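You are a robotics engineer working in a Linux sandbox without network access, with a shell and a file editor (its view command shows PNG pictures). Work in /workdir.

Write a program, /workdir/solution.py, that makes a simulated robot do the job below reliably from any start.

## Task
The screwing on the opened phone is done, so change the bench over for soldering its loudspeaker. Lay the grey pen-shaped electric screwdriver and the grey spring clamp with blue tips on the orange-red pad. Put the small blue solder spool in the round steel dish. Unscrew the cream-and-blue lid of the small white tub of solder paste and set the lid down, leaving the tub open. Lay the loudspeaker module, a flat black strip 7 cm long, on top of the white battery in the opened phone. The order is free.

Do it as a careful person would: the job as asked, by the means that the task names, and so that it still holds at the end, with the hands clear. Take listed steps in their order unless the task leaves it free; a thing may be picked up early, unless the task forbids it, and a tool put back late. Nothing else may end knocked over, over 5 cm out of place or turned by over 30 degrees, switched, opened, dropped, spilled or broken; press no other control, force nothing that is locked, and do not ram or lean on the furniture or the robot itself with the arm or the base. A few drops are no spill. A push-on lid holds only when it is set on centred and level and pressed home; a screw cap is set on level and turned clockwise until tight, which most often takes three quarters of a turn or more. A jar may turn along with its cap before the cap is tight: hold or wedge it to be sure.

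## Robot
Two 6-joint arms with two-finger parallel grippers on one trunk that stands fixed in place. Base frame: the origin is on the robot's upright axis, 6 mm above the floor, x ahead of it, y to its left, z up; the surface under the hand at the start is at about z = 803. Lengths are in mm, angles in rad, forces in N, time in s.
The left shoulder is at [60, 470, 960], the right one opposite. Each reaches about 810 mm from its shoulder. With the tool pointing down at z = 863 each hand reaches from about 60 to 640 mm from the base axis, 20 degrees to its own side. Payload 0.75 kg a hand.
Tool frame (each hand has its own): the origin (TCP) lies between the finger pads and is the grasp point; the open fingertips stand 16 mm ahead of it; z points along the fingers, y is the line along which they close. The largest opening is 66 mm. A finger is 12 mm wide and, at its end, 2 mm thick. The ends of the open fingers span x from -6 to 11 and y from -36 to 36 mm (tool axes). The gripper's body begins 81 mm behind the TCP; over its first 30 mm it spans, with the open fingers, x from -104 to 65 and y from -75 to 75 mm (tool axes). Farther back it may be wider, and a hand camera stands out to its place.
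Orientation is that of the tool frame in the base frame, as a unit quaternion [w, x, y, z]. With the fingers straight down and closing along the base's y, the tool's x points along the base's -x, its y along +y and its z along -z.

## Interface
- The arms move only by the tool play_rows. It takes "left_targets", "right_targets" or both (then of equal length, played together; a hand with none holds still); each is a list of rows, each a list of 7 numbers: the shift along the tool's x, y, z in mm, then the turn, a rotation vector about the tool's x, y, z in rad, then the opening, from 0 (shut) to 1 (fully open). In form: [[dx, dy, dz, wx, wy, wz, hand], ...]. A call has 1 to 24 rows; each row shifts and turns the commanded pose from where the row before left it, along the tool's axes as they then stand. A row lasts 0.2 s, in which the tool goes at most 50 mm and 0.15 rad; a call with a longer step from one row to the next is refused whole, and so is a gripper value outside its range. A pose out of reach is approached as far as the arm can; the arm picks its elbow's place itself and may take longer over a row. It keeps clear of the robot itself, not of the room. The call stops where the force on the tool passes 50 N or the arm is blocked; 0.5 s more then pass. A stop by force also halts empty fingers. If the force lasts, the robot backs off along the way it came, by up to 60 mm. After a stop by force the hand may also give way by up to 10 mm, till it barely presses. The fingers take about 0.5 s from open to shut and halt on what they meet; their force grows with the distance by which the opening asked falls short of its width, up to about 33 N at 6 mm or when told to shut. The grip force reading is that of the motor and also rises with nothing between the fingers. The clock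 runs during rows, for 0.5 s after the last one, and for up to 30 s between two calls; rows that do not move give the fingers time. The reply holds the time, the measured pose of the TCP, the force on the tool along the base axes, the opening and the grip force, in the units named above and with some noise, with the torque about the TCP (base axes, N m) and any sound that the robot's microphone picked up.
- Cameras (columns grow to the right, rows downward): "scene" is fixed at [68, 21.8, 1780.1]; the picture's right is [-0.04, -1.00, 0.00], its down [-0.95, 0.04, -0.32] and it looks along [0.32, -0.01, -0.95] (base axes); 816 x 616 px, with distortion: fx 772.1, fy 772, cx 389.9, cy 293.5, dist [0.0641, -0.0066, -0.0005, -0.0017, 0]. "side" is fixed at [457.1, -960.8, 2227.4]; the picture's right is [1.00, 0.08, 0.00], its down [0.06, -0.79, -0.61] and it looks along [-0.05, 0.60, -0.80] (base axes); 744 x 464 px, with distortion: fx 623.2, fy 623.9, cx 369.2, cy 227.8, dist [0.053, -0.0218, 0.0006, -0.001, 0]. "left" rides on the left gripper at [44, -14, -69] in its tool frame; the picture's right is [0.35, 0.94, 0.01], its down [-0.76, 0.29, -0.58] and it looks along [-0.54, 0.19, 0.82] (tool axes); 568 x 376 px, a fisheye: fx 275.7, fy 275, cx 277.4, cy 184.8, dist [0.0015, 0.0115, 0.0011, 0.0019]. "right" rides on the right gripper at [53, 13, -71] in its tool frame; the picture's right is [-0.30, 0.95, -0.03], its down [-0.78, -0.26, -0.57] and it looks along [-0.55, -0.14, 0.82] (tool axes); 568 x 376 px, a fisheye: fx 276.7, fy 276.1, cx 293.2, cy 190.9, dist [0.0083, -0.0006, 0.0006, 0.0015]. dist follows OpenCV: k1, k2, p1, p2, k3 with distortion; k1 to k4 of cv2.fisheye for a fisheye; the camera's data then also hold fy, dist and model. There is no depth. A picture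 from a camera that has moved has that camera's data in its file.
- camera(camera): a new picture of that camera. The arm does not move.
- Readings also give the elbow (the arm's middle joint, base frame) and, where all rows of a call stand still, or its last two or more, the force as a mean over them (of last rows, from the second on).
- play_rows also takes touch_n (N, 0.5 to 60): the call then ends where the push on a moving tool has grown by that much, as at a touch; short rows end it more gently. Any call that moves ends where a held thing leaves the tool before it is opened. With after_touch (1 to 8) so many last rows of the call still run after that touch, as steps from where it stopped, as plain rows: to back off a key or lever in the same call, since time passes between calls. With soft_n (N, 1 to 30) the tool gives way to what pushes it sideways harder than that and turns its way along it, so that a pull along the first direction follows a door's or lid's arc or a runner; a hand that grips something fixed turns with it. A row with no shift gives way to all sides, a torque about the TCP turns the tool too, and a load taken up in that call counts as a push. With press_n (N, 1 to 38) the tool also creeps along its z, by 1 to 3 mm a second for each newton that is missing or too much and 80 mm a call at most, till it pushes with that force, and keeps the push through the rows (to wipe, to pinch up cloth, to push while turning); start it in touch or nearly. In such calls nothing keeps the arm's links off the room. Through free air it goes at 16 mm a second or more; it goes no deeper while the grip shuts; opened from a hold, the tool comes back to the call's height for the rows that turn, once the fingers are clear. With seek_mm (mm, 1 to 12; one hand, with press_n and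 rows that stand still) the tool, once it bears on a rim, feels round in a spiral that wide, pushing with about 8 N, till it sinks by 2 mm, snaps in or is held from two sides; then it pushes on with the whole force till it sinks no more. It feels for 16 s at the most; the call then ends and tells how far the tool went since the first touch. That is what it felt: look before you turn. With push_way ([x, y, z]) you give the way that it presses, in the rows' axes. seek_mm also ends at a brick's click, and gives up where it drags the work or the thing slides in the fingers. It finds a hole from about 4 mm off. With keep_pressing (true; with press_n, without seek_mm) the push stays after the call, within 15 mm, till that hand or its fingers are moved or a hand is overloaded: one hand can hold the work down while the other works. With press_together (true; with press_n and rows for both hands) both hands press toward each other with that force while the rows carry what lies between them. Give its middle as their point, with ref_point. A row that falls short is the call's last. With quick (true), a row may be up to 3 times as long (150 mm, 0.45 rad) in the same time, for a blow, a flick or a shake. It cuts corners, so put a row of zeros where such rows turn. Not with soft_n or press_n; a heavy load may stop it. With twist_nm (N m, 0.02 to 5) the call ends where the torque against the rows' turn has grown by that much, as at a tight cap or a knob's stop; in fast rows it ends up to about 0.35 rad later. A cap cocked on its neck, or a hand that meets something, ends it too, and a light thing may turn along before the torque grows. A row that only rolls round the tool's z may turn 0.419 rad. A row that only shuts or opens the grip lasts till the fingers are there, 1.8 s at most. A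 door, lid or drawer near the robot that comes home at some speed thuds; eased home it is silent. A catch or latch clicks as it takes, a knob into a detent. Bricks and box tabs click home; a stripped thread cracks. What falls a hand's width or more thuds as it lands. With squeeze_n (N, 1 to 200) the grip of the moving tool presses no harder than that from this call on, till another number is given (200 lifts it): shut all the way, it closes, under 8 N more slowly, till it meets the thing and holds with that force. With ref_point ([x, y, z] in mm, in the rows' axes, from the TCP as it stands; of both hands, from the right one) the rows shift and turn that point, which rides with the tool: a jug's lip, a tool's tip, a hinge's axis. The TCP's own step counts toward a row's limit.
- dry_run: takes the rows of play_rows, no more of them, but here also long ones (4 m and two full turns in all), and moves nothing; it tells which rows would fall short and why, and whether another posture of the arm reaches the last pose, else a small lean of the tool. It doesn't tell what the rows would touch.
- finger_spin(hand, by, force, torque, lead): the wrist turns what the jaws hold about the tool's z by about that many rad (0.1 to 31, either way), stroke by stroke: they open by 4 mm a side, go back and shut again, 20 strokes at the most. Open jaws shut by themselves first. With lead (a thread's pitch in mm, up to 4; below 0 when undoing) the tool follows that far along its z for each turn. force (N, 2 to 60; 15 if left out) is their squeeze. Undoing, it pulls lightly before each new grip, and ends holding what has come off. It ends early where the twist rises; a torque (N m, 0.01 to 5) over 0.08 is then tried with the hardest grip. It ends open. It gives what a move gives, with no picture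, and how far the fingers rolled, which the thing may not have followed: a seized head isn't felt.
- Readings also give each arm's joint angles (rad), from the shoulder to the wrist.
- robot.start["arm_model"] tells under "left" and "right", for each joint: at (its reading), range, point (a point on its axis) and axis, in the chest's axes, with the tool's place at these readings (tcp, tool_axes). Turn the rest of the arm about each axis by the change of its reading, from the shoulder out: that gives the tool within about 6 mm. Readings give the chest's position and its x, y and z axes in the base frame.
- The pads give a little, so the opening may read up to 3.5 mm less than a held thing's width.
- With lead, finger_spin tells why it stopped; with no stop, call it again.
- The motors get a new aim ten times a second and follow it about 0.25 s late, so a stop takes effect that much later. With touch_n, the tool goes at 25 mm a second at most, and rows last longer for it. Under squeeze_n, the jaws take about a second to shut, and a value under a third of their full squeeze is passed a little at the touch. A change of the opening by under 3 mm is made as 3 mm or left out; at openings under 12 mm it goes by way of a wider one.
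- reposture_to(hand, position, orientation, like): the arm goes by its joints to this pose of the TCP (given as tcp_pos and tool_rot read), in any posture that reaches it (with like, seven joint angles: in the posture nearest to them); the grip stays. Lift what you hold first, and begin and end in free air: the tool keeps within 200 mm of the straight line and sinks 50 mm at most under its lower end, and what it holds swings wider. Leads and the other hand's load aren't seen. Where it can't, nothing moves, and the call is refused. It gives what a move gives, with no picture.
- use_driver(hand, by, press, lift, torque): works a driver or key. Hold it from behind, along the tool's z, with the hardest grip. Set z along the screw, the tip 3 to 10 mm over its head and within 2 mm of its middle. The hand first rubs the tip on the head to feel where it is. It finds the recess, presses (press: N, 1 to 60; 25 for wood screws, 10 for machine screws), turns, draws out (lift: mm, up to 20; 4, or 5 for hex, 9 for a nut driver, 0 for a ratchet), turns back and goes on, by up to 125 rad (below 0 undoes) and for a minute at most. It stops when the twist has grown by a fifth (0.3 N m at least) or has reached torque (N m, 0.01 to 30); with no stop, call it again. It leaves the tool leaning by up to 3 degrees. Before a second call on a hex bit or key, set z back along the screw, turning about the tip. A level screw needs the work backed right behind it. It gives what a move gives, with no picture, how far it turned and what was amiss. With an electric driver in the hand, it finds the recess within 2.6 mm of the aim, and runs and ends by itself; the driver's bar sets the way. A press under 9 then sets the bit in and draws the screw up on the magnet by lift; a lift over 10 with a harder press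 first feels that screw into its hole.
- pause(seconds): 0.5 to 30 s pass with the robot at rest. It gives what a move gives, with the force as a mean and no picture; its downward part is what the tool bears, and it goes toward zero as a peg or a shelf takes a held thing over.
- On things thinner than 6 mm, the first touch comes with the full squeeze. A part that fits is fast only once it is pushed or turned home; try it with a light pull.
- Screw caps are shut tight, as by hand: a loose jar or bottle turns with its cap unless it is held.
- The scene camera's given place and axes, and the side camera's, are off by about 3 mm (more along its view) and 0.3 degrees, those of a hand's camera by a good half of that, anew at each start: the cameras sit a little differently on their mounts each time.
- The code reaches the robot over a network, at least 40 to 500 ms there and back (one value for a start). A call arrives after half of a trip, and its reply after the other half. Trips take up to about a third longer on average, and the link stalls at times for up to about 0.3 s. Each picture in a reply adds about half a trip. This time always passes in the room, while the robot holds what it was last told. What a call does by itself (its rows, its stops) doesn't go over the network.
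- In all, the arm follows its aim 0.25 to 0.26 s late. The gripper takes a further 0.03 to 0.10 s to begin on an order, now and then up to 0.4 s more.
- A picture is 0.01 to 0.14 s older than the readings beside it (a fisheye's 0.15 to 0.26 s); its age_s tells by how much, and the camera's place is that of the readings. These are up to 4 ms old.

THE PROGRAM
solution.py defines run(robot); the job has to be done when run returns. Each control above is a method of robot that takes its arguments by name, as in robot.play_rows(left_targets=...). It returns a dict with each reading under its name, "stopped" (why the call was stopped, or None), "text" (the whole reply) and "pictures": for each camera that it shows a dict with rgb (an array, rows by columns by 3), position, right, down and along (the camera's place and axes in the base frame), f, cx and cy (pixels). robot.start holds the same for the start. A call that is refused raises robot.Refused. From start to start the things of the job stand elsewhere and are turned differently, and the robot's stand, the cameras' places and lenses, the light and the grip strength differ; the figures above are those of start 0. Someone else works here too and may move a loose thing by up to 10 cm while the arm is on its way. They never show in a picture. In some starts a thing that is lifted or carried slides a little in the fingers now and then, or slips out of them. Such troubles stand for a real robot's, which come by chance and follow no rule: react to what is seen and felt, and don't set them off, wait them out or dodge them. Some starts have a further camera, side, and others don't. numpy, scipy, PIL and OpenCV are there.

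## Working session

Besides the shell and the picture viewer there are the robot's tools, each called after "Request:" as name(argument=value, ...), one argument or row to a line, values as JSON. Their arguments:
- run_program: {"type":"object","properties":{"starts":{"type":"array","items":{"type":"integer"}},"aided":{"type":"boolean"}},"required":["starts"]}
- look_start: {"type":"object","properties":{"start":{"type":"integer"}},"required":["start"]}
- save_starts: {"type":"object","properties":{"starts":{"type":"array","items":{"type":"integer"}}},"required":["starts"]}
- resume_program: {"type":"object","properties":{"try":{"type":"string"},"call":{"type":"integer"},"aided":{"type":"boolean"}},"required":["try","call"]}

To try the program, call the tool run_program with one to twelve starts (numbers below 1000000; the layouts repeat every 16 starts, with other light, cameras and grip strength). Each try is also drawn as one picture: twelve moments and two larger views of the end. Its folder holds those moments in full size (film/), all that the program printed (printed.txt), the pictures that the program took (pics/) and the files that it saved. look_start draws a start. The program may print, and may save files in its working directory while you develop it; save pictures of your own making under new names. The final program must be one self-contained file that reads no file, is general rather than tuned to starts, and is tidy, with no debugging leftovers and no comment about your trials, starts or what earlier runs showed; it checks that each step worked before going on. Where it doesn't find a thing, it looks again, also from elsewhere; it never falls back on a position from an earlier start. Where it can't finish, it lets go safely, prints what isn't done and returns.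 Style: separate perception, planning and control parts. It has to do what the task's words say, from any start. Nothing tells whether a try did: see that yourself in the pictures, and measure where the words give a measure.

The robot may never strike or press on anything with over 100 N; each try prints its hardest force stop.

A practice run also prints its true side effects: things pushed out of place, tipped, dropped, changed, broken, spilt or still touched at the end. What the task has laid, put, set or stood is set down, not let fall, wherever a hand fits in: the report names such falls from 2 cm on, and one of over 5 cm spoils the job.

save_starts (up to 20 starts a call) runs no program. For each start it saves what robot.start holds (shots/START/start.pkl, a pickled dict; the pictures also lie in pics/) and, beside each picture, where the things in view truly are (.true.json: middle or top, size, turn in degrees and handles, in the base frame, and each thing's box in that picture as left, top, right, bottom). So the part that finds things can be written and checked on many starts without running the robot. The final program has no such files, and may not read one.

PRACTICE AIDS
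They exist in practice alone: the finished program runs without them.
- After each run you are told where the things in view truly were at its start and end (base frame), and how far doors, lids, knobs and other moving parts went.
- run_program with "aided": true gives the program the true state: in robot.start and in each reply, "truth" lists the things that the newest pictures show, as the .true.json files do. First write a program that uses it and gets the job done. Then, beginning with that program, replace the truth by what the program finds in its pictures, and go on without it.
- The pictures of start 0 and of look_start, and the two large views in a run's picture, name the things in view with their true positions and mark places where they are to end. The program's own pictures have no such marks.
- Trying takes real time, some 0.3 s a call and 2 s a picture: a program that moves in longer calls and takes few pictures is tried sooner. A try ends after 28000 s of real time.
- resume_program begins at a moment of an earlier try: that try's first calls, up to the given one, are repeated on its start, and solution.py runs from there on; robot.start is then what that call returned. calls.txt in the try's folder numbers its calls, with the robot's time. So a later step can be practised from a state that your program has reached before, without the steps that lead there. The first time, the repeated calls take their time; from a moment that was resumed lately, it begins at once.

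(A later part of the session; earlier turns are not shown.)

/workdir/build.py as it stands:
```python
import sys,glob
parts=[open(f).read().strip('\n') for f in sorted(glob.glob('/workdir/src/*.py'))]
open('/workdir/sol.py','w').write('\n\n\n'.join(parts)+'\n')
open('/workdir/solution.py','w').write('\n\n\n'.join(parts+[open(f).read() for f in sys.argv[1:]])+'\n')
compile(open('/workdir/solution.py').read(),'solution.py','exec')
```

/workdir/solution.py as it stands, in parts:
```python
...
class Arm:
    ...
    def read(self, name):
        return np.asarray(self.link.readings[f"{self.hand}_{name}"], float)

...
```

View /workdir/v/p.jpg

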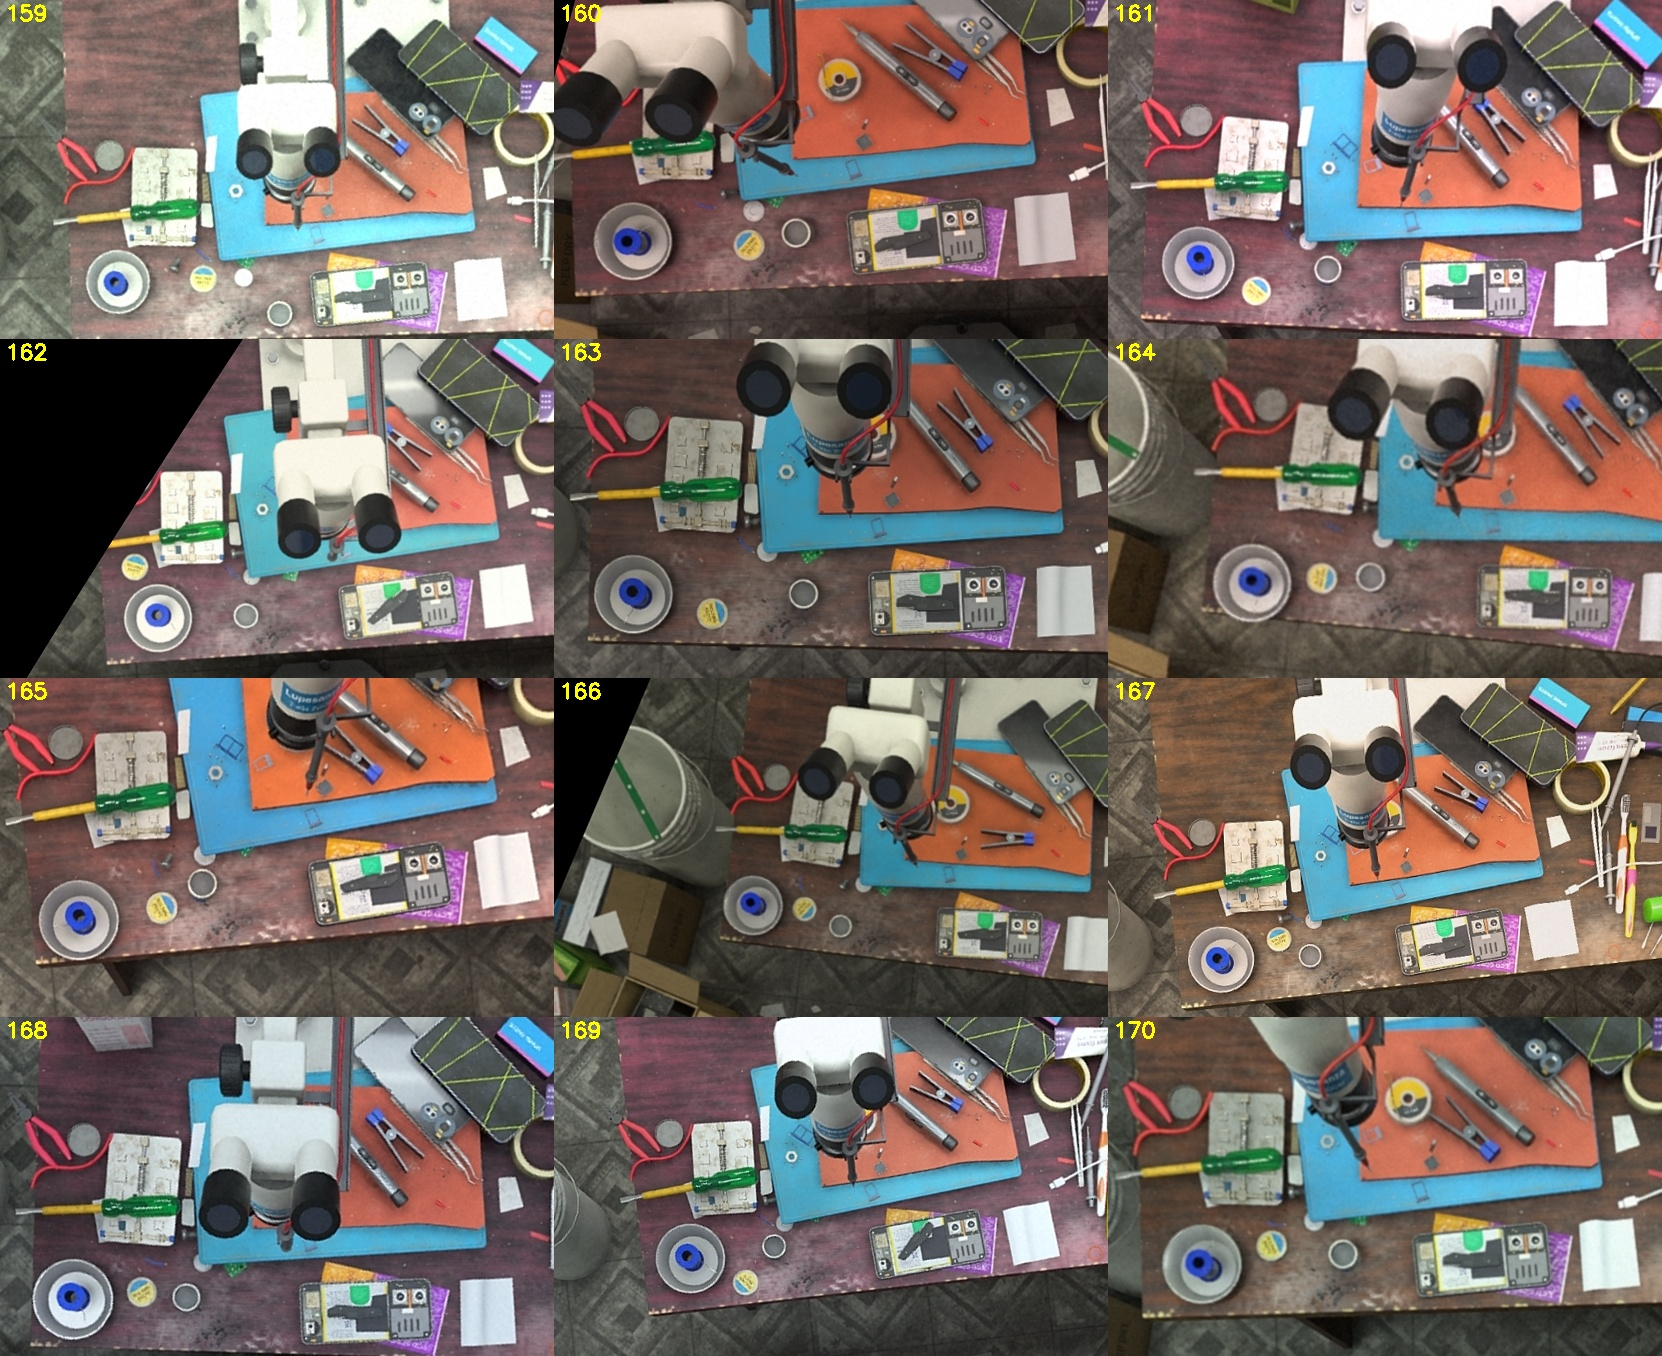

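```bash
cd /workdir && export OMP_NUM_THREADS=1 OPENBLAS_NUM_THREADS=1 && python3 build.py && head -32 solution.py && wc -l solution.py && awk 'length>120' solution.py; grep -n -i "truth\|pickle\|open(\|debug\|todo\|trial\b\|\bstarts\b\|\bruns\b\|print(" solution.py; python3 - <<'E'
import ast,re,collections
s=open('/workdir/solution.py').read();t=ast.parse(s)
words=collections.Counter(re.findall(r'\w+',s))
names=[n.name for n in ast.walk(t) if isinstance(n,(ast.FunctionDef,ast.ClassDef))]
names+=[x.id for n in t.body if isinstance(n,ast.Assign) for g in n.targets for x in ast.walk(g) if isinstance(x,ast.Name)]
names+=[a.asname or a.name for n in t.body if isinstance(n,(ast.Import,ast.ImportFrom)) for a in n.names]
print('unused:',[n for n in names if words[n]<2])
E
```

```text
"""Change a phone-repair bench over from screwing to soldering.

The parts, in order: geometry, perception, planning, control and the job.
Lengths are in mm and angles in rad. Poses are 4 x 4 matrices in the base frame.
"""
import itertools
from contextlib import suppress
from dataclasses import dataclass, replace
from functools import cached_property, partial

import cv2
import numpy as np
from scipy import ndimage, sparse
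from scipy.optimize import least_squares, minimize
from scipy.sparse.csgraph import dijkstra
from scipy.spatial.transform import Rotation

HANDS = ("left", "right")
SIDE = {"left": 1, "right": -1}


class Trouble(Exception):
    """A step did not work, or cannot be done as things stand."""


class NoWay(Trouble):
    """An arm has no free way to a pose."""


class NotFound(Trouble):
    """No camera shows a thing, from wherever it looks."""

2403 solution.py
786:        trial = moved(step)
787:        strength = np.log1p(np.array([outline_steps(view, trial, span)[0] for view in views]) / 0.15)
788:        unusual = step[Z]**2 + ((trial.scale / scale - 1) / thing.kind.size_spread)**2
845:        trial = Thing(kind, np.zeros(3), yaw, size)
846:        edges, twice = trial.at(kind.edges), 2 * (np.arctan2(kind.tangents[:, Y], kind.tangents[:, X]) + yaw)
848:        colours = [gathered(image, trial.at(spots), 1) for image, spots in zip(maps[3:], kind.spots.values())]
852:            found.append(replace(trial, place=np.r_[grid[i + half, j + half, :2], ground], score=scores[i, j] / 2))
1360:    """A cost that grows as the room to each obstacle runs out, and is infinite where there is too little."""
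1484:def footprint(thing):
1500:                   for point in footprint(thing)], 0)
1515:        points = place_of(clamp_goals[:, None] @ shift(outer_corners(footprint(clamp))))
1637:    trial = Handover(frames, tub.scale)
1638:    costs = (tightness(*(right.gaps_at(trial.body_pose(back)) for back in (-6, 20, 45)))
1639:             + posture_cost("right", trial.body_pose()) + 0.06 * norm(places - tub.place) + 12 * options[:, 3]
1640:             + 40 * np.maximum(0.6 - joints_for("right", trial.body_pose())[:, 4], 0))
1643:        trial = Handover(frames[index], tub.scale)
1644:        centres, radii = right.body.balls(joints_for("right", trial.body_pose()))
1647:        gaps = np.minimum(*(left.gaps_at(trial.lid_pose(yaws, rise)) for rise in (0, 18)))
1651:                plans.append((float(cost), replace(trial, stroke=(yaws[first], yaws[first + steps]))))
1923:                    print(f"Trying to look with the {hand} hand: {trouble}.")
2264:            print(f"Trying to set the lid down: {trouble}.")
2316:    if not is_tub_open(station):
2320:def is_tub_open(station):
2381:            print(f"Trying to {step.words}: {trouble}.")
2399:        print(f"Cannot go on: {error!r}.")
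2403:    print(f"Not done: {'; '.join(undone)}." if undone else "The bench is changed over.")
unused: []
```

Request:
run_program(
  starts=[171,172,173,174,175,176,177,178,179,180,181,182],
)

```text
start 171: the program ran to its end; ended at 587 s after 208 calls; force stops 0; side effects: none; picture: runs/053_start171/film.png
truly, at the start (base frame, mm): electric screwdriver middle [431.0, -121.0, 726.0], turned -82.0 degrees; heat pad middle [550.0, -54.0, 732.0], turned -89.0 degrees; solder spool middle [358.0, 78.0, 731.0], turned 5.0 degrees; parts dish top [370.0, 249.0, 720.0], turned -101.0 degrees; solder paste tub middle [374.0, 150.0, 726.0], turned -89.0 degrees; loudspeaker module middle [399.0, 40.0, 720.0], turned 1.0 degrees; phone battery middle [376.0, -43.0, 725.0], turned -85.0 degrees; spring clamp middle [369.0, -248.0, 724.0], turned -4.0 degrees; red test probe middle [426.0, 35.0, 917.0], turned 114.0 degrees; microscope head middle [465.0, 44.0, 1031.0], slid to -0.0 (shut -19.0, open 19.0); focus knob middle [540.0, 81.0, 1031.0], turned to -0.0 degrees (shut -150.0, open 150.0); loosen button middle [433.0, -133.0, 735.0], slid to -0.0 (shut 0.0, open 1.0); tighten button middle [431.0, -118.0, 735.0], slid to -0.0 (shut 0.0, open 1.0); lint-free wipe middle [382.0, -197.0, 720.0], its own corners [[342.0, -169.0, 718.0], [348.0, -232.0, 718.0], [423.0, -224.0, 718.0], [417.0, -165.0, 718.0]], 100% lying open; tub lid middle [374.0, 150.0, 736.0], turned -70.0 degrees; clamp arm middle [378.0, -258.0, 724.0], turned to -0.0 degrees (shut 0.0, open 26.0)
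truly, at the end (base frame, mm): electric screwdriver middle [549.0, -60.0, 741.0], turned -141.0 degrees; heat pad middle [550.0, -54.0, 732.0], turned -89.0 degrees; solder spool middle [366.0, 256.0, 735.0], turned 22.0 degrees; parts dish top [369.0, 250.0, 720.0], turned -101.0 degrees; solder paste tub middle [374.0, 146.0, 726.0], turned -90.0 degrees; loudspeaker module middle [375.0, -44.0, 728.0], turned -86.0 degrees; phone battery middle [374.0, -44.0, 725.0], turned -85.0 degrees; spring clamp middle [528.0, -23.0, 738.0], turned 19.0 degrees; spray trigger middle [371.0, -433.0, 727.0], turned to -0.0 degrees (shut 0.0, open 22.0); alcohol sprayer middle [384.0, -393.0, 731.0], turned 4.0 degrees; long driver bit middle [347.0, -381.0, 719.0], turned -62.0 degrees; cotton bud middle [363.0, -374.0, 720.0], turned -71.0 degrees; pliers arm middle [476.0, -482.0, 722.0], turned to 0.0 degrees (shut 0.0, open 28.0); orange pliers middle [471.0, -473.0, 721.0], turned -4.0 degrees; 9 V battery middle [506.0, -556.0, 741.0], turned -112.0 degrees; white cable middle [466.0, -365.0, 723.0]
truly, parts that move: microscope head slides from -19 (shut) to 19 (open) mm: -0 at the start, -0 to -0 on the way, -0 at the end; focus knob turns from -150 (shut) to 150 (open) degrees: -0 at the start, -0 to -0 on the way, -0 at the end; loosen button slides from 0 (shut) to 1 (open) mm: -0 at the start, -0 to -0 on the way, -0 at the end; tighten button slides from 0 (shut) to 1 (open) mm: -0 at the start, -0 to -0 on the way, -0 at the end; clamp arm turns from 0 (shut) to 26 (open) degrees: -0 at the start, -0 to -0 on the way, -0 at the end; spray trigger turns from 0 (shut) to 22 (open) degrees: -0 at the start, -0 to -0 on the way, -0 at the end; pliers arm turns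 from 0 (shut) to 28 (open) degrees: 0 at the start, 0 to 0 on the way, 0 at the end; sprung jaw slides from 0 (shut) to 14 (open) mm: -0 at the start, -0 to -0 on the way, -0 at the end
The bench is changed over.

start 172: the program ran to its end; ended at 560 s after 189 calls; force stops 0; side effects: none; picture: runs/053_start172/film.png
truly, at the start (base frame, mm): electric screwdriver middle [381.0, -138.0, 825.0], turned -87.0 degrees; heat pad middle [523.0, -75.0, 831.0], turned -95.0 degrees; solder spool middle [318.0, 86.0, 829.0], turned -99.0 degrees; parts dish top [353.0, 321.0, 817.0], turned -96.0 degrees; solder paste tub middle [353.0, 160.0, 824.0], turned -99.0 degrees; loudspeaker module middle [364.0, 48.0, 817.0], turned -5.0 degrees; phone battery middle [328.0, -44.0, 823.0], turned -91.0 degrees; spring clamp middle [313.0, -278.0, 821.0], turned -5.0 degrees; red test probe middle [393.0, 40.0, 1041.0], turned 91.0 degrees; tub lid middle [353.0, 160.0, 835.0], turned -99.0 degrees; plastic washer middle [404.0, 150.0, 817.0], turned -83.0 degrees; hex bolt middle [440.0, 166.0, 821.0], turned -87.0 degrees; wire offcut middle [408.0, 217.0, 816.0], turned -129.0 degrees; flat screwdriver middle [477.0, 279.0, 842.0], turned -91.0 degrees; small circuit board middle [410.0, 103.0, 816.0], turned -24.0 degrees; plastic block middle [469.0, 165.0, 818.0], turned -95.0 degrees
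truly, at the end (base frame, mm): electric screwdriver middle [523.0, -75.0, 841.0], turned -140.0 degrees; heat pad middle [524.0, -74.0, 831.0], turned -95.0 degrees; solder spool middle [367.0, 318.0, 834.0], turned -88.0 degrees; parts dish top [358.0, 320.0, 817.0], turned -96.0 degrees; solder paste tub middle [355.0, 158.0, 824.0], turned -99.0 degrees; loudspeaker module middle [325.0, -41.0, 827.0], turned -90.0 degrees; phone battery middle [326.0, -43.0, 823.0], turned -91.0 degrees; spring clamp middle [539.0, -115.0, 838.0], turned 39.0 degrees; alcohol sprayer middle [300.0, -441.0, 832.0], turned -3.0 degrees; spray trigger middle [280.0, -485.0, 827.0], turned to -0.0 degrees (shut 0.0, open 22.0); long driver bit middle [267.0, -380.0, 817.0], turned -41.0 degrees; cotton bud middle [289.0, -372.0, 817.0], turned -32.0 degrees; orange pliers middle [387.0, -540.0, 819.0], turned -9.0 degrees; pliers arm middle [392.0, -551.0, 819.0], turned to -0.0 degrees (shut 0.0, open 28.0); white cable middle [415.0, -412.0, 820.0]; yellow toothbrush middle [376.0, -357.0, 821.0], turned -13.0 degrees
truly, parts that move: microscope head slides from -21 (shut) to 21 (open) mm: -0 at the start, -0 to -0 on the way, -0 at the end; tighten button slides from 0 (shut) to 1 (open) mm: -0 at the start, -0 to -0 on the way, -0 at the end; loosen button slides from 0 (shut) to 1 (open) mm: -0 at the start, -0 to -0 on the way, -0 at the end; spray trigger turns from 0 (shut) to 22 (open) degrees: -0 at the start, -0 to -0 on the way, -0 at the end; pliers arm turns from 0 (shut) to 28 (open) degrees: -0 at the start, -0 to -0 on the way, -0 at the end; sprung jaw slides from 0 (shut) to 16 (open) mm: -0 at the start, -0 to -0 on the way, -0 at the end; clamp arm turns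 from 0 (shut) to 26 (open) degrees: -0 at the start, -0 to -0 on the way, -0 at the end; screwdriver bit turns from 0 (shut) to 360 (open) degrees: -0 at the start, -0 to -0 on the way, -0 at the end
The bench is changed over.

start 173: the program ran to its end; ended at 544 s after 190 calls; force stops 0; side effects: none; picture: runs/053_start173/film.png
truly, at the start (base frame, mm): electric screwdriver middle [403.0, -48.0, 807.0], turned -78.0 degrees; heat pad middle [530.0, 36.0, 813.0], turned -85.0 degrees; solder spool middle [291.0, 174.0, 811.0], turned 11.0 degrees; parts dish top [311.0, 391.0, 799.0], turned -101.0 degrees; solder paste tub middle [304.0, 248.0, 806.0], turned -91.0 degrees; loudspeaker module middle [357.0, 129.0, 799.0], turned 5.0 degrees; phone battery middle [336.0, 33.0, 805.0], turned -81.0 degrees; spring clamp middle [344.0, -193.0, 803.0], turned 0.0 degrees; red test probe middle [386.0, 125.0, 1019.0], turned 106.0 degrees; microscope head middle [429.0, 137.0, 1145.0], slid to -0.0 (shut -21.0, open 21.0); loosen button middle [407.0, -61.0, 816.0], slid to -0.0 (shut 0.0, open 1.0); tighten button middle [403.0, -45.0, 817.0], slid to -0.0 (shut 0.0, open 1.0); lint-free wipe middle [355.0, -135.0, 800.0], its own corners [[308.0, -107.0, 798.0], [319.0, -177.0, 798.0], [402.0, -163.0, 798.0], [392.0, -98.0, 798.0]], 100% lying open; padded envelope middle [344.0, 1.0, 798.0], turned -97.0 degrees; opened phone middle [338.0, 20.0, 805.0], turned -81.0 degrees; screwdriver bit middle [385.0, 35.0, 808.0], turned to -0.0 degrees (shut 0.0, open 360.0)
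truly, at the end (base frame, mm): electric screwdriver middle [520.0, 32.0, 824.0], turned -130.0 degrees; heat pad middle [531.0, 35.0, 813.0], turned -85.0 degrees; solder spool middle [305.0, 400.0, 815.0], turned 27.0 degrees; parts dish top [310.0, 393.0, 799.0], turned -101.0 degrees; solder paste tub middle [303.0, 246.0, 806.0], turned -93.0 degrees; loudspeaker module middle [332.0, 36.0, 809.0], turned 97.0 degrees; phone battery middle [338.0, 32.0, 805.0], turned -81.0 degrees; spring clamp middle [560.0, 6.0, 819.0], turned -121.0 degrees; parts dish middle [310.0, 393.0, 808.0], turned -101.0 degrees; spray trigger middle [362.0, -399.0, 809.0], turned to -0.0 degrees (shut 0.0, open 22.0); alcohol sprayer middle [374.0, -354.0, 814.0], turned 6.0 degrees; long driver bit middle [329.0, -328.0, 799.0], turned -29.0 degrees; tub lid middle [300.0, 305.0, 799.0], turned 150.0 degrees; flat screwdriver middle [428.0, 368.0, 823.0], turned -82.0 degrees; pliers arm middle [480.0, -445.0, 802.0], turned to 0.0 degrees (shut 0.0, open 28.0); blank card middle [423.0, 350.0, 798.0], turned -85.0 degrees
truly, parts that move: microscope head slides from -21 (shut) to 21 (open) mm: -0 at the start, -0 to -0 on the way, -0 at the end; loosen button slides from 0 (shut) to 1 (open) mm: -0 at the start, -0 to -0 on the way, -0 at the end; tighten button slides from 0 (shut) to 1 (open) mm: -0 at the start, -0 to -0 on the way, -0 at the end; screwdriver bit turns from 0 (shut) to 360 (open) degrees: -0 at the start, -0 to -0 on the way, -0 at the end; spray trigger turns from 0 (shut) to 22 (open) degrees: -0 at the start, -0 to -0 on the way, -0 at the end; pliers arm turns from 0 (shut) to 28 (open) degrees: 0 at the start, 0 to 0 on the way, 0 at the end; sprung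 jaw slides from 0 (shut) to 15 (open) mm: -0 at the start, -0 to -0 on the way, -0 at the end; clamp arm turns from 0 (shut) to 26 (open) degrees: -0 at the start, -0 to -0 on the way, -0 at the end
The bench is changed over.

start 174: the program ran to its end; ended at 522 s after 200 calls; force stops 0; side effects: none; picture: runs/053_start174/film.png
truly, at the start (base frame, mm): electric screwdriver middle [362.0, -56.0, 744.0], turned -86.0 degrees; heat pad middle [488.0, 5.0, 749.0], turned -93.0 degrees; solder spool middle [319.0, 170.0, 748.0], turned 101.0 degrees; parts dish top [316.0, 324.0, 737.0], turned -78.0 degrees; solder paste tub middle [329.0, 224.0, 743.0], turned -81.0 degrees; loudspeaker module middle [341.0, 112.0, 736.0], turned -3.0 degrees; phone battery middle [310.0, 27.0, 742.0], turned -89.0 degrees; spring clamp middle [289.0, -181.0, 740.0], turned -8.0 degrees; red test probe middle [367.0, 105.0, 939.0], turned 97.0 degrees; heat-shrink sleeve middle [432.0, -74.0, 754.0], turned -132.0 degrees; flat screwdriver middle [437.0, 322.0, 758.0], turned -90.0 degrees; loosen button middle [363.0, -68.0, 752.0], slid to -0.0 (shut 0.0, open 1.0); tighten button middle [362.0, -52.0, 753.0], slid to -0.0 (shut 0.0, open 1.0); red jumper lead middle [493.0, 355.0, 738.0]; sprung jaw middle [436.0, 276.0, 746.0], slid to -0.0 (shut 0.0, open 14.0); tin lid middle [522.0, 341.0, 737.0], turned -79.0 degrees
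truly, at the end (base frame, mm): electric screwdriver middle [486.0, 7.0, 759.0], turned -140.0 degrees; heat pad middle [488.0, 5.0, 749.0], turned -93.0 degrees; solder spool middle [307.0, 316.0, 752.0], turned 131.0 degrees; parts dish top [314.0, 321.0, 737.0], turned -78.0 degrees; solder paste tub middle [329.0, 225.0, 743.0], turned -80.0 degrees; loudspeaker module middle [306.0, 29.0, 745.0], turned 100.0 degrees; phone battery middle [309.0, 27.0, 742.0], turned -89.0 degrees; spring clamp middle [511.0, -34.0, 755.0], turned -132.0 degrees; 9 V battery middle [405.0, -507.0, 758.0], turned -65.0 degrees; spray trigger middle [280.0, -371.0, 745.0], turned to -0.0 degrees (shut 0.0, open 22.0); pliers arm middle [382.0, -428.0, 739.0], turned to -0.0 degrees (shut 0.0, open 28.0); orange pliers middle [378.0, -418.0, 738.0], turned -8.0 degrees; button middle [380.0, -653.0, 786.0], slid to -0.0 (shut 0.0, open 1.0); alcohol sprayer middle [296.0, -331.0, 750.0], turned -1.0 degrees; parts dish middle [314.0, 321.0, 744.0], turned -78.0 degrees; logic board middle [298.0, -637.0, 736.0], turned -60.0 degrees
truly, parts that move: loosen button slides from 0 (shut) to 1 (open) mm: -0 at the start, -0 to -0 on the way, -0 at the end; tighten button slides from 0 (shut) to 1 (open) mm: -0 at the start, -0 to -0 on the way, -0 at the end; sprung jaw slides from 0 (shut) to 14 (open) mm: -0 at the start, -0 to -0 on the way, -0 at the end; tweezers leg turns from 0 (shut) to 4 (open) degrees: -0 at the start, -0 to -0 on the way, -0 at the end; tweezers leg turns from 0 (shut) to 2 (open) degrees: -0 at the start, -0 to -0 on the way, -0 at the end; microscope head slides from -19 (shut) to 19 (open) mm: -0 at the start, -0 to -0 on the way, -0 at the end; spray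 trigger turns from 0 (shut) to 22 (open) degrees: -0 at the start, -0 to -0 on the way, -0 at the end; pliers arm turns from 0 (shut) to 28 (open) degrees: -0 at the start, -0 to -0 on the way, -0 at the end
Trying to put the solder spool in the dish: stopped in row 5 (left hand): the held thing left the tool; the commanded pose is now the measured one.
The bench is changed over.

start 175: the program ran to its end; ended at 520 s after 187 calls; force stops 0; side effects: none; picture: runs/053_start175/film.png
truly, at the start (base frame, mm): electric screwdriver middle [337.0, -93.0, 757.0], turned -81.0 degrees; heat pad middle [458.0, -22.0, 763.0], turned -88.0 degrees; solder spool middle [268.0, 174.0, 761.0], turned -86.0 degrees; parts dish top [290.0, 304.0, 750.0], turned -96.0 degrees; solder paste tub middle [259.0, 95.0, 757.0], turned -70.0 degrees; loudspeaker module middle [302.0, 73.0, 750.0], turned 2.0 degrees; phone battery middle [279.0, -14.0, 756.0], turned -84.0 degrees; spring clamp middle [275.0, -225.0, 754.0], turned -3.0 degrees; flat screwdriver middle [380.0, 291.0, 773.0], turned -85.0 degrees; plastic shim middle [464.0, 182.0, 758.0], turned -88.0 degrees; board holder middle [408.0, 245.0, 758.0], turned -1.0 degrees; sprung jaw middle [381.0, 245.0, 761.0], slid to -0.0 (shut 0.0, open 15.0); perforated board middle [422.0, 190.0, 749.0], turned -88.0 degrees; steel ring middle [415.0, 150.0, 759.0], turned -75.0 degrees; focus knob middle [446.0, 117.0, 1071.0], turned to -0.0 degrees (shut -150.0, open 150.0); plastic block middle [384.0, 189.0, 751.0], turned -88.0 degrees
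truly, at the end (base frame, mm): electric screwdriver middle [449.0, -25.0, 773.0], turned -130.0 degrees; heat pad middle [458.0, -21.0, 763.0], turned -88.0 degrees; solder spool middle [298.0, 301.0, 764.0], turned -91.0 degrees; parts dish top [291.0, 304.0, 750.0], turned -96.0 degrees; solder paste tub middle [254.0, 94.0, 757.0], turned -70.0 degrees; loudspeaker module middle [278.0, -14.0, 759.0], turned 94.0 degrees; phone battery middle [278.0, -13.0, 756.0], turned -84.0 degrees; spring clamp middle [493.0, -48.0, 769.0], turned -130.0 degrees; spray trigger middle [281.0, -416.0, 760.0], turned to -0.0 degrees (shut 0.0, open 22.0); 9 V battery middle [413.0, -535.0, 772.0], turned -68.0 degrees; pliers arm middle [388.0, -464.0, 752.0], turned to 0.0 degrees (shut 0.0, open 28.0); alcohol sprayer middle [294.0, -375.0, 764.0], turned 4.0 degrees; orange pliers middle [383.0, -455.0, 752.0], turned -3.0 degrees; large USB connector middle [449.0, -439.0, 752.0], turned -13.0 degrees; white cable middle [392.0, -344.0, 756.0]; parts dish middle [291.0, 304.0, 757.0], turned -96.0 degrees
truly, parts that move: sprung jaw slides from 0 (shut) to 15 (open) mm: -0 at the start, -0 to -0 on the way, -0 at the end; focus knob turns from -150 (shut) to 150 (open) degrees: -0 at the start, -0 to -0 on the way, -0 at the end; loosen button slides from 0 (shut) to 1 (open) mm: -0 at the start, -0 to -0 on the way, -0 at the end; tighten button slides from 0 (shut) to 1 (open) mm: -0 at the start, -0 to -0 on the way, -0 at the end; tweezers leg turns from 0 (shut) to 4 (open) degrees: -0 at the start, -0 to -0 on the way, -0 at the end; tweezers leg turns from 0 (shut) to 2 (open) degrees: -0 at the start, -0 to -0 on the way, -0 at the end; spray trigger turns from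 0 (shut) to 22 (open) degrees: -0 at the start, -0 to -0 on the way, -0 at the end; pliers arm turns from 0 (shut) to 28 (open) degrees: 0 at the start, 0 to 0 on the way, 0 at the end
The bench is changed over.

start 176: the program ran to its end; ended at 510 s after 198 calls; force stops 0; side effects: none; picture: runs/053_start176/film.png
truly, at the start (base frame, mm): electric screwdriver middle [413.0, -95.0, 812.0], turned -80.0 degrees; heat pad middle [545.0, -15.0, 819.0], turned -87.0 degrees; solder spool middle [339.0, 233.0, 816.0], turned -147.0 degrees; parts dish top [338.0, 329.0, 805.0], turned -74.0 degrees; solder paste tub middle [358.0, 116.0, 812.0], turned -82.0 degrees; loudspeaker module middle [373.0, 86.0, 805.0], turned 2.0 degrees; phone battery middle [349.0, -10.0, 810.0], turned -84.0 degrees; spring clamp middle [348.0, -240.0, 810.0], turned -2.0 degrees; red test probe middle [402.0, 81.0, 1027.0], turned 107.0 degrees; flat screwdriver middle [455.0, 326.0, 829.0], turned -84.0 degrees; sprung jaw middle [459.0, 276.0, 815.0], slid to -0.0 (shut 0.0, open 15.0); board holder middle [486.0, 276.0, 812.0], turned 0.0 degrees; blank card middle [449.0, 307.0, 803.0], turned -88.0 degrees; plastic block middle [461.0, 214.0, 806.0], turned -88.0 degrees; hex bolt middle [404.0, 212.0, 809.0], turned -78.0 degrees; wire offcut middle [388.0, 242.0, 804.0], turned -103.0 degrees
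truly, at the end (base frame, mm): electric screwdriver middle [547.0, -21.0, 829.0], turned -130.0 degrees; heat pad middle [545.0, -15.0, 819.0], turned -87.0 degrees; solder spool middle [348.0, 319.0, 821.0], turned -145.0 degrees; parts dish top [341.0, 326.0, 805.0], turned -75.0 degrees; solder paste tub middle [352.0, 138.0, 812.0], turned -82.0 degrees; loudspeaker module middle [348.0, -7.0, 815.0], turned 91.0 degrees; phone battery middle [347.0, -8.0, 810.0], turned -84.0 degrees; spring clamp middle [509.0, -7.0, 827.0], turned -131.0 degrees; spray trigger middle [358.0, -449.0, 815.0], turned to -0.0 degrees (shut 0.0, open 22.0); alcohol sprayer middle [372.0, -403.0, 820.0], turned 4.0 degrees; long driver bit middle [332.0, -347.0, 805.0], turned -34.0 degrees; parts dish middle [341.0, 326.0, 813.0], turned -75.0 degrees; cotton bud middle [353.0, -336.0, 805.0], turned -25.0 degrees; pliers arm middle [476.0, -500.0, 807.0], turned to -0.0 degrees (shut 0.0, open 28.0); orange pliers middle [470.0, -490.0, 807.0], turned -2.0 degrees; thin rubber ring middle [321.0, -279.0, 804.0], turned -88.0 degrees
truly, parts that move: sprung jaw slides from 0 (shut) to 15 (open) mm: -0 at the start, -0 to -0 on the way, -0 at the end; microscope head slides from -21 (shut) to 21 (open) mm: -0 at the start, -0 to -0 on the way, -0 at the end; tighten button slides from 0 (shut) to 1 (open) mm: -0 at the start, -0 to -0 on the way, -0 at the end; loosen button slides from 0 (shut) to 1 (open) mm: -0 at the start, -0 to -0 on the way, -0 at the end; screwdriver bit turns from 0 (shut) to 360 (open) degrees: -0 at the start, -0 to -0 on the way, -0 at the end; spray trigger turns from 0 (shut) to 22 (open) degrees: -0 at the start, -0 to -0 on the way, -0 at the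 end; pliers arm turns from 0 (shut) to 28 (open) degrees: -0 at the start, -0 to -0 on the way, -0 at the end; clamp arm turns from 0 (shut) to 26 (open) degrees: -0 at the start, -0 to -0 on the way, -0 at the end
The bench is changed over.

start 177: the program ran to its end; ended at 498 s after 182 calls; force stops 0; side effects: none; picture: runs/053_start177/film.png
truly, at the start (base frame, mm): electric screwdriver middle [338.0, -78.0, 783.0], turned -85.0 degrees; heat pad middle [472.0, -12.0, 789.0], turned -93.0 degrees; solder spool middle [302.0, 230.0, 787.0], turned 52.0 degrees; parts dish top [318.0, 340.0, 776.0], turned -105.0 degrees; solder paste tub middle [305.0, 172.0, 783.0], turned -96.0 degrees; loudspeaker module middle [315.0, 100.0, 776.0], turned -3.0 degrees; phone battery middle [283.0, 10.0, 781.0], turned -90.0 degrees; spring clamp middle [263.0, -216.0, 780.0], turned -3.0 degrees; red test probe middle [343.0, 93.0, 990.0], turned 101.0 degrees; tighten button middle [339.0, -74.0, 793.0], slid to -0.0 (shut 0.0, open 1.0); loosen button middle [340.0, -90.0, 793.0], slid to -0.0 (shut 0.0, open 1.0); heat-shrink sleeve middle [413.0, -97.0, 795.0], turned -132.0 degrees; flat screwdriver middle [414.0, 323.0, 799.0], turned -89.0 degrees; screwdriver bit middle [331.0, 5.0, 784.0], turned to 0.0 degrees (shut 0.0, open 360.0); red jumper lead middle [475.0, 359.0, 778.0]; padded envelope middle [287.0, -23.0, 775.0], turned -104.0 degrees
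truly, at the end (base frame, mm): electric screwdriver middle [482.0, -17.0, 798.0], turned -130.0 degrees; heat pad middle [472.0, -12.0, 789.0], turned -93.0 degrees; solder spool middle [310.0, 338.0, 791.0], turned 85.0 degrees; parts dish top [318.0, 338.0, 776.0], turned -106.0 degrees; solder paste tub middle [305.0, 173.0, 783.0], turned -96.0 degrees; loudspeaker module middle [281.0, 11.0, 785.0], turned 89.0 degrees; phone battery middle [284.0, 10.0, 781.0], turned -89.0 degrees; spring clamp middle [439.0, -3.0, 797.0], turned -130.0 degrees; 9 V battery middle [376.0, -554.0, 799.0], turned -93.0 degrees; spray trigger middle [252.0, -412.0, 784.0], turned to -0.0 degrees (shut 0.0, open 22.0); pliers arm middle [363.0, -472.0, 778.0], turned to 0.0 degrees (shut 0.0, open 28.0); orange pliers middle [358.0, -461.0, 778.0], turned -7.0 degrees; alcohol sprayer middle [268.0, -369.0, 788.0], turned 0.0 degrees; parts dish middle [318.0, 338.0, 784.0], turned -106.0 degrees; large USB connector middle [440.0, -430.0, 778.0], turned -21.0 degrees; cotton bud middle [240.0, -339.0, 776.0], turned -70.0 degrees
truly, parts that move: tighten button slides from 0 (shut) to 1 (open) mm: -0 at the start, -0 to -0 on the way, -0 at the end; loosen button slides from 0 (shut) to 1 (open) mm: -0 at the start, -0 to -0 on the way, -0 at the end; screwdriver bit turns from 0 (shut) to 360 (open) degrees: 0 at the start, 0 to 0 on the way, 0 at the end; pliers arm turns from 0 (shut) to 28 (open) degrees: 0 at the start, 0 to 0 on the way, 0 at the end; spray trigger turns from 0 (shut) to 22 (open) degrees: -0 at the start, -0 to -0 on the way, -0 at the end; sprung jaw slides from 0 (shut) to 15 (open) mm: -0 at the start, -0 to -0 on the way, -0 at the end; clamp arm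 turns from 0 (shut) to 26 (open) degrees: -0 at the start, -0 to -0 on the way, -0 at the end; tweezers leg turns from 0 (shut) to 4 (open) degrees: -0 at the start, -0 to -0 on the way, -0 at the end
The bench is changed over.

start 178: the program ran to its end; ended at 557 s after 195 calls; force stops 0; side effects: none; picture: runs/053_start178/film.png
truly, at the start (base frame, mm): electric screwdriver middle [372.0, -131.0, 749.0], turned -79.0 degrees; heat pad middle [492.0, -55.0, 755.0], turned -87.0 degrees; solder spool middle [315.0, 94.0, 753.0], turned 77.0 degrees; parts dish top [301.0, 259.0, 742.0], turned -79.0 degrees; solder paste tub middle [301.0, 140.0, 749.0], turned -81.0 degrees; loudspeaker module middle [332.0, 34.0, 742.0], turned 3.0 degrees; phone battery middle [312.0, -53.0, 747.0], turned -83.0 degrees; spring clamp middle [315.0, -264.0, 746.0], turned -1.0 degrees; flat screwdriver middle [404.0, 256.0, 765.0], turned -83.0 degrees; focus knob middle [475.0, 83.0, 1064.0], turned to -0.0 degrees (shut -150.0, open 150.0); red test probe middle [360.0, 31.0, 946.0], turned 115.0 degrees; sprung jaw middle [408.0, 210.0, 752.0], slid to -0.0 (shut 0.0, open 14.0); board holder middle [433.0, 210.0, 749.0], turned 1.0 degrees; loosen button middle [375.0, -143.0, 758.0], slid to -0.0 (shut 0.0, open 1.0); tighten button middle [372.0, -127.0, 758.0], slid to -0.0 (shut 0.0, open 1.0); heat-shrink sleeve middle [445.0, -141.0, 760.0], turned -126.0 degrees
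truly, at the end (base frame, mm): electric screwdriver middle [489.0, -54.0, 765.0], turned -130.0 degrees; heat pad middle [492.0, -55.0, 755.0], turned -87.0 degrees; solder spool middle [296.0, 249.0, 757.0], turned 129.0 degrees; parts dish top [302.0, 255.0, 742.0], turned -78.0 degrees; solder paste tub middle [301.0, 140.0, 749.0], turned -82.0 degrees; loudspeaker module middle [313.0, -50.0, 751.0], turned -47.0 degrees; phone battery middle [313.0, -52.0, 747.0], turned -83.0 degrees; spring clamp middle [520.0, -73.0, 761.0], turned 51.0 degrees; spray trigger middle [327.0, -455.0, 751.0], turned to -0.0 degrees (shut 0.0, open 22.0); alcohol sprayer middle [339.0, -413.0, 756.0], turned 5.0 degrees; long driver bit middle [301.0, -363.0, 742.0], turned -33.0 degrees; orange pliers middle [430.0, -491.0, 744.0], turned -1.0 degrees; pliers arm middle [436.0, -501.0, 745.0], turned to -0.0 degrees (shut 0.0, open 28.0); cotton bud middle [320.0, -352.0, 742.0], turned -24.0 degrees; white cable middle [428.0, -383.0, 746.0]; 9 V battery middle [470.0, -580.0, 764.0], turned -93.0 degrees
truly, parts that move: focus knob turns from -150 (shut) to 150 (open) degrees: -0 at the start, -0 to -0 on the way, -0 at the end; sprung jaw slides from 0 (shut) to 14 (open) mm: -0 at the start, -0 to -0 on the way, -0 at the end; loosen button slides from 0 (shut) to 1 (open) mm: -0 at the start, -0 to -0 on the way, -0 at the end; tighten button slides from 0 (shut) to 1 (open) mm: -0 at the start, -0 to -0 on the way, -0 at the end; microscope head slides from -19 (shut) to 19 (open) mm: -0 at the start, -0 to -0 on the way, -0 at the end; screwdriver bit turns from 0 (shut) to 360 (open) degrees: 0 at the start, 0 to 0 on the way, 0 at the end; spray trigger turns from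 0 (shut) to 22 (open) degrees: -0 at the start, -0 to -0 on the way, -0 at the end; pliers arm turns from 0 (shut) to 28 (open) degrees: -0 at the start, -0 to -0 on the way, -0 at the end
Trying to lay the screwdriver on the pad: stopped in row 4 (right hand): the held thing left the tool; the commanded pose is now the measured one.
The bench is changed over.

start 179: the program ran to its end; ended at 585 s after 192 calls; force stops 0; side effects: none; picture: runs/053_start179/film.png
truly, at the start (base frame, mm): electric screwdriver middle [367.0, -111.0, 824.0], turned -84.0 degrees; heat pad middle [504.0, -40.0, 830.0], turned -91.0 degrees; solder spool middle [321.0, 208.0, 828.0], turned 47.0 degrees; parts dish top [314.0, 340.0, 816.0], turned -79.0 degrees; solder paste tub middle [316.0, 132.0, 823.0], turned -100.0 degrees; loudspeaker module middle [339.0, 73.0, 816.0], turned -2.0 degrees; phone battery middle [308.0, -22.0, 822.0], turned -88.0 degrees; spring clamp middle [296.0, -256.0, 820.0], turned -10.0 degrees; red test probe middle [368.0, 66.0, 1039.0], turned 101.0 degrees; microscope head middle [413.0, 74.0, 1169.0], slid to -0.0 (shut -21.0, open 21.0); focus knob middle [499.0, 113.0, 1169.0], turned to -0.0 degrees (shut -150.0, open 150.0); tighten button middle [368.0, -107.0, 834.0], slid to -0.0 (shut 0.0, open 1.0); loosen button middle [369.0, -124.0, 834.0], slid to -0.0 (shut 0.0, open 1.0); tub lid middle [316.0, 132.0, 834.0], turned -100.0 degrees; screwdriver bit middle [358.0, -25.0, 825.0], turned to -0.0 degrees (shut 0.0, open 360.0); opened phone middle [308.0, -36.0, 822.0], turned -88.0 degrees
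truly, at the end (base frame, mm): electric screwdriver middle [501.0, -37.0, 841.0], turned -141.0 degrees; heat pad middle [505.0, -39.0, 830.0], turned -92.0 degrees; solder spool middle [307.0, 344.0, 832.0], turned 51.0 degrees; parts dish top [314.0, 339.0, 816.0], turned -79.0 degrees; solder paste tub middle [316.0, 130.0, 823.0], turned -101.0 degrees; loudspeaker module middle [307.0, -20.0, 826.0], turned 87.0 degrees; phone battery middle [306.0, -21.0, 822.0], turned -88.0 degrees; spring clamp middle [531.0, -74.0, 837.0], turned -141.0 degrees; spray trigger middle [287.0, -461.0, 826.0], turned to -0.0 degrees (shut 0.0, open 22.0); alcohol sprayer middle [304.0, -417.0, 831.0], turned 0.0 degrees; orange pliers middle [396.0, -510.0, 819.0], turned -6.0 degrees; pliers arm middle [402.0, -521.0, 819.0], turned to -0.0 degrees (shut 0.0, open 28.0); long driver bit middle [268.0, -358.0, 816.0], turned -38.0 degrees; cotton bud middle [290.0, -348.0, 816.0], turned -29.0 degrees; parts dish middle [314.0, 339.0, 825.0], turned -79.0 degrees; 9 V battery middle [418.0, -602.0, 840.0], turned -94.0 degrees
truly, parts that move: microscope head slides from -21 (shut) to 21 (open) mm: -0 at the start, -0 to -0 on the way, -0 at the end; focus knob turns from -150 (shut) to 150 (open) degrees: -0 at the start, -0 to -0 on the way, -0 at the end; tighten button slides from 0 (shut) to 1 (open) mm: -0 at the start, -0 to -0 on the way, -0 at the end; loosen button slides from 0 (shut) to 1 (open) mm: -0 at the start, -0 to -0 on the way, -0 at the end; screwdriver bit turns from 0 (shut) to 360 (open) degrees: -0 at the start, -0 to -0 on the way, -0 at the end; spray trigger turns from 0 (shut) to 22 (open) degrees: -0 at the start, -0 to -0 on the way, -0 at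 the end; pliers arm turns from 0 (shut) to 28 (open) degrees: -0 at the start, -0 to -0 on the way, -0 at the end; sprung jaw slides from 0 (shut) to 16 (open) mm: -0 at the start, -0 to -0 on the way, -0 at the end
The bench is changed over.

start 180: the program ran to its end; ended at 555 s after 188 calls; force stops 0; side effects: none; picture: runs/053_start180/film.png
truly, at the start (base frame, mm): electric screwdriver middle [376.0, -187.0, 807.0], turned -88.0 degrees; heat pad middle [516.0, -127.0, 813.0], turned -96.0 degrees; solder spool middle [357.0, 62.0, 811.0], turned 37.0 degrees; parts dish top [344.0, 256.0, 800.0], turned -89.0 degrees; solder paste tub middle [352.0, 113.0, 806.0], turned -82.0 degrees; loudspeaker module middle [361.0, -4.0, 799.0], turned -6.0 degrees; phone battery middle [324.0, -94.0, 805.0], turned -92.0 degrees; spring clamp middle [302.0, -323.0, 804.0], turned -8.0 degrees; red test probe middle [390.0, -12.0, 1020.0], turned 95.0 degrees; microscope head middle [434.0, -8.0, 1147.0], slid to -0.0 (shut -21.0, open 21.0); focus knob middle [522.0, 24.0, 1147.0], turned to -0.0 degrees (shut -150.0, open 150.0); tub lid middle [352.0, 113.0, 818.0], turned -43.0 degrees; plastic washer middle [402.0, 95.0, 799.0], turned 96.0 degrees; small circuit board middle [400.0, 60.0, 799.0], turned -41.0 degrees; hex bolt middle [438.0, 110.0, 804.0], turned -88.0 degrees; flat screwdriver middle [475.0, 220.0, 823.0], turned -92.0 degrees
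truly, at the end (base frame, mm): electric screwdriver middle [533.0, -127.0, 822.0], turned -131.0 degrees; heat pad middle [516.0, -127.0, 813.0], turned -96.0 degrees; solder spool middle [334.0, 251.0, 815.0], turned 87.0 degrees; parts dish top [343.0, 254.0, 800.0], turned -88.0 degrees; solder paste tub middle [353.0, 113.0, 806.0], turned -83.0 degrees; loudspeaker module middle [324.0, -94.0, 809.0], turned -91.0 degrees; phone battery middle [326.0, -94.0, 805.0], turned -92.0 degrees; spring clamp middle [480.0, -114.0, 821.0], turned 60.0 degrees; alcohol sprayer middle [288.0, -483.0, 812.0], turned -2.0 degrees; spray trigger middle [269.0, -526.0, 808.0], turned to -0.0 degrees (shut 0.0, open 22.0); cotton bud middle [272.0, -465.0, 799.0], turned -64.0 degrees; white cable middle [378.0, -453.0, 803.0]; long driver bit middle [255.0, -417.0, 799.0], turned -46.0 degrees; yellow toothbrush middle [367.0, -402.0, 803.0], turned -14.0 degrees; needle probe middle [388.0, -370.0, 803.0], turned -10.0 degrees; orange pliers middle [376.0, -582.0, 802.0], turned -10.0 degrees
truly, parts that move: microscope head slides from -21 (shut) to 21 (open) mm: -0 at the start, -0 to -0 on the way, -0 at the end; focus knob turns from -150 (shut) to 150 (open) degrees: -0 at the start, -0 to -0 on the way, -0 at the end; tighten button slides from 0 (shut) to 1 (open) mm: -0 at the start, -0 to -0 on the way, -0 at the end; loosen button slides from 0 (shut) to 1 (open) mm: -0 at the start, -0 to -0 on the way, -0 at the end; screwdriver bit turns from 0 (shut) to 360 (open) degrees: 0 at the start, 0 to 0 on the way, -0 at the end; spray trigger turns from 0 (shut) to 22 (open) degrees: -0 at the start, -0 to -0 on the way, -0 at the end; sprung jaw slides from 0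 (shut) to 15 (open) mm: -0 at the start, -0 to -0 on the way, -0 at the end; clamp arm turns from 0 (shut) to 26 (open) degrees: -0 at the start, -0 to -0 on the way, -0 at the end
The bench is changed over.

start 181: the program ran to its end; ended at 518 s after 200 calls; force stops 0; side effects: none; picture: runs/053_start181/film.png
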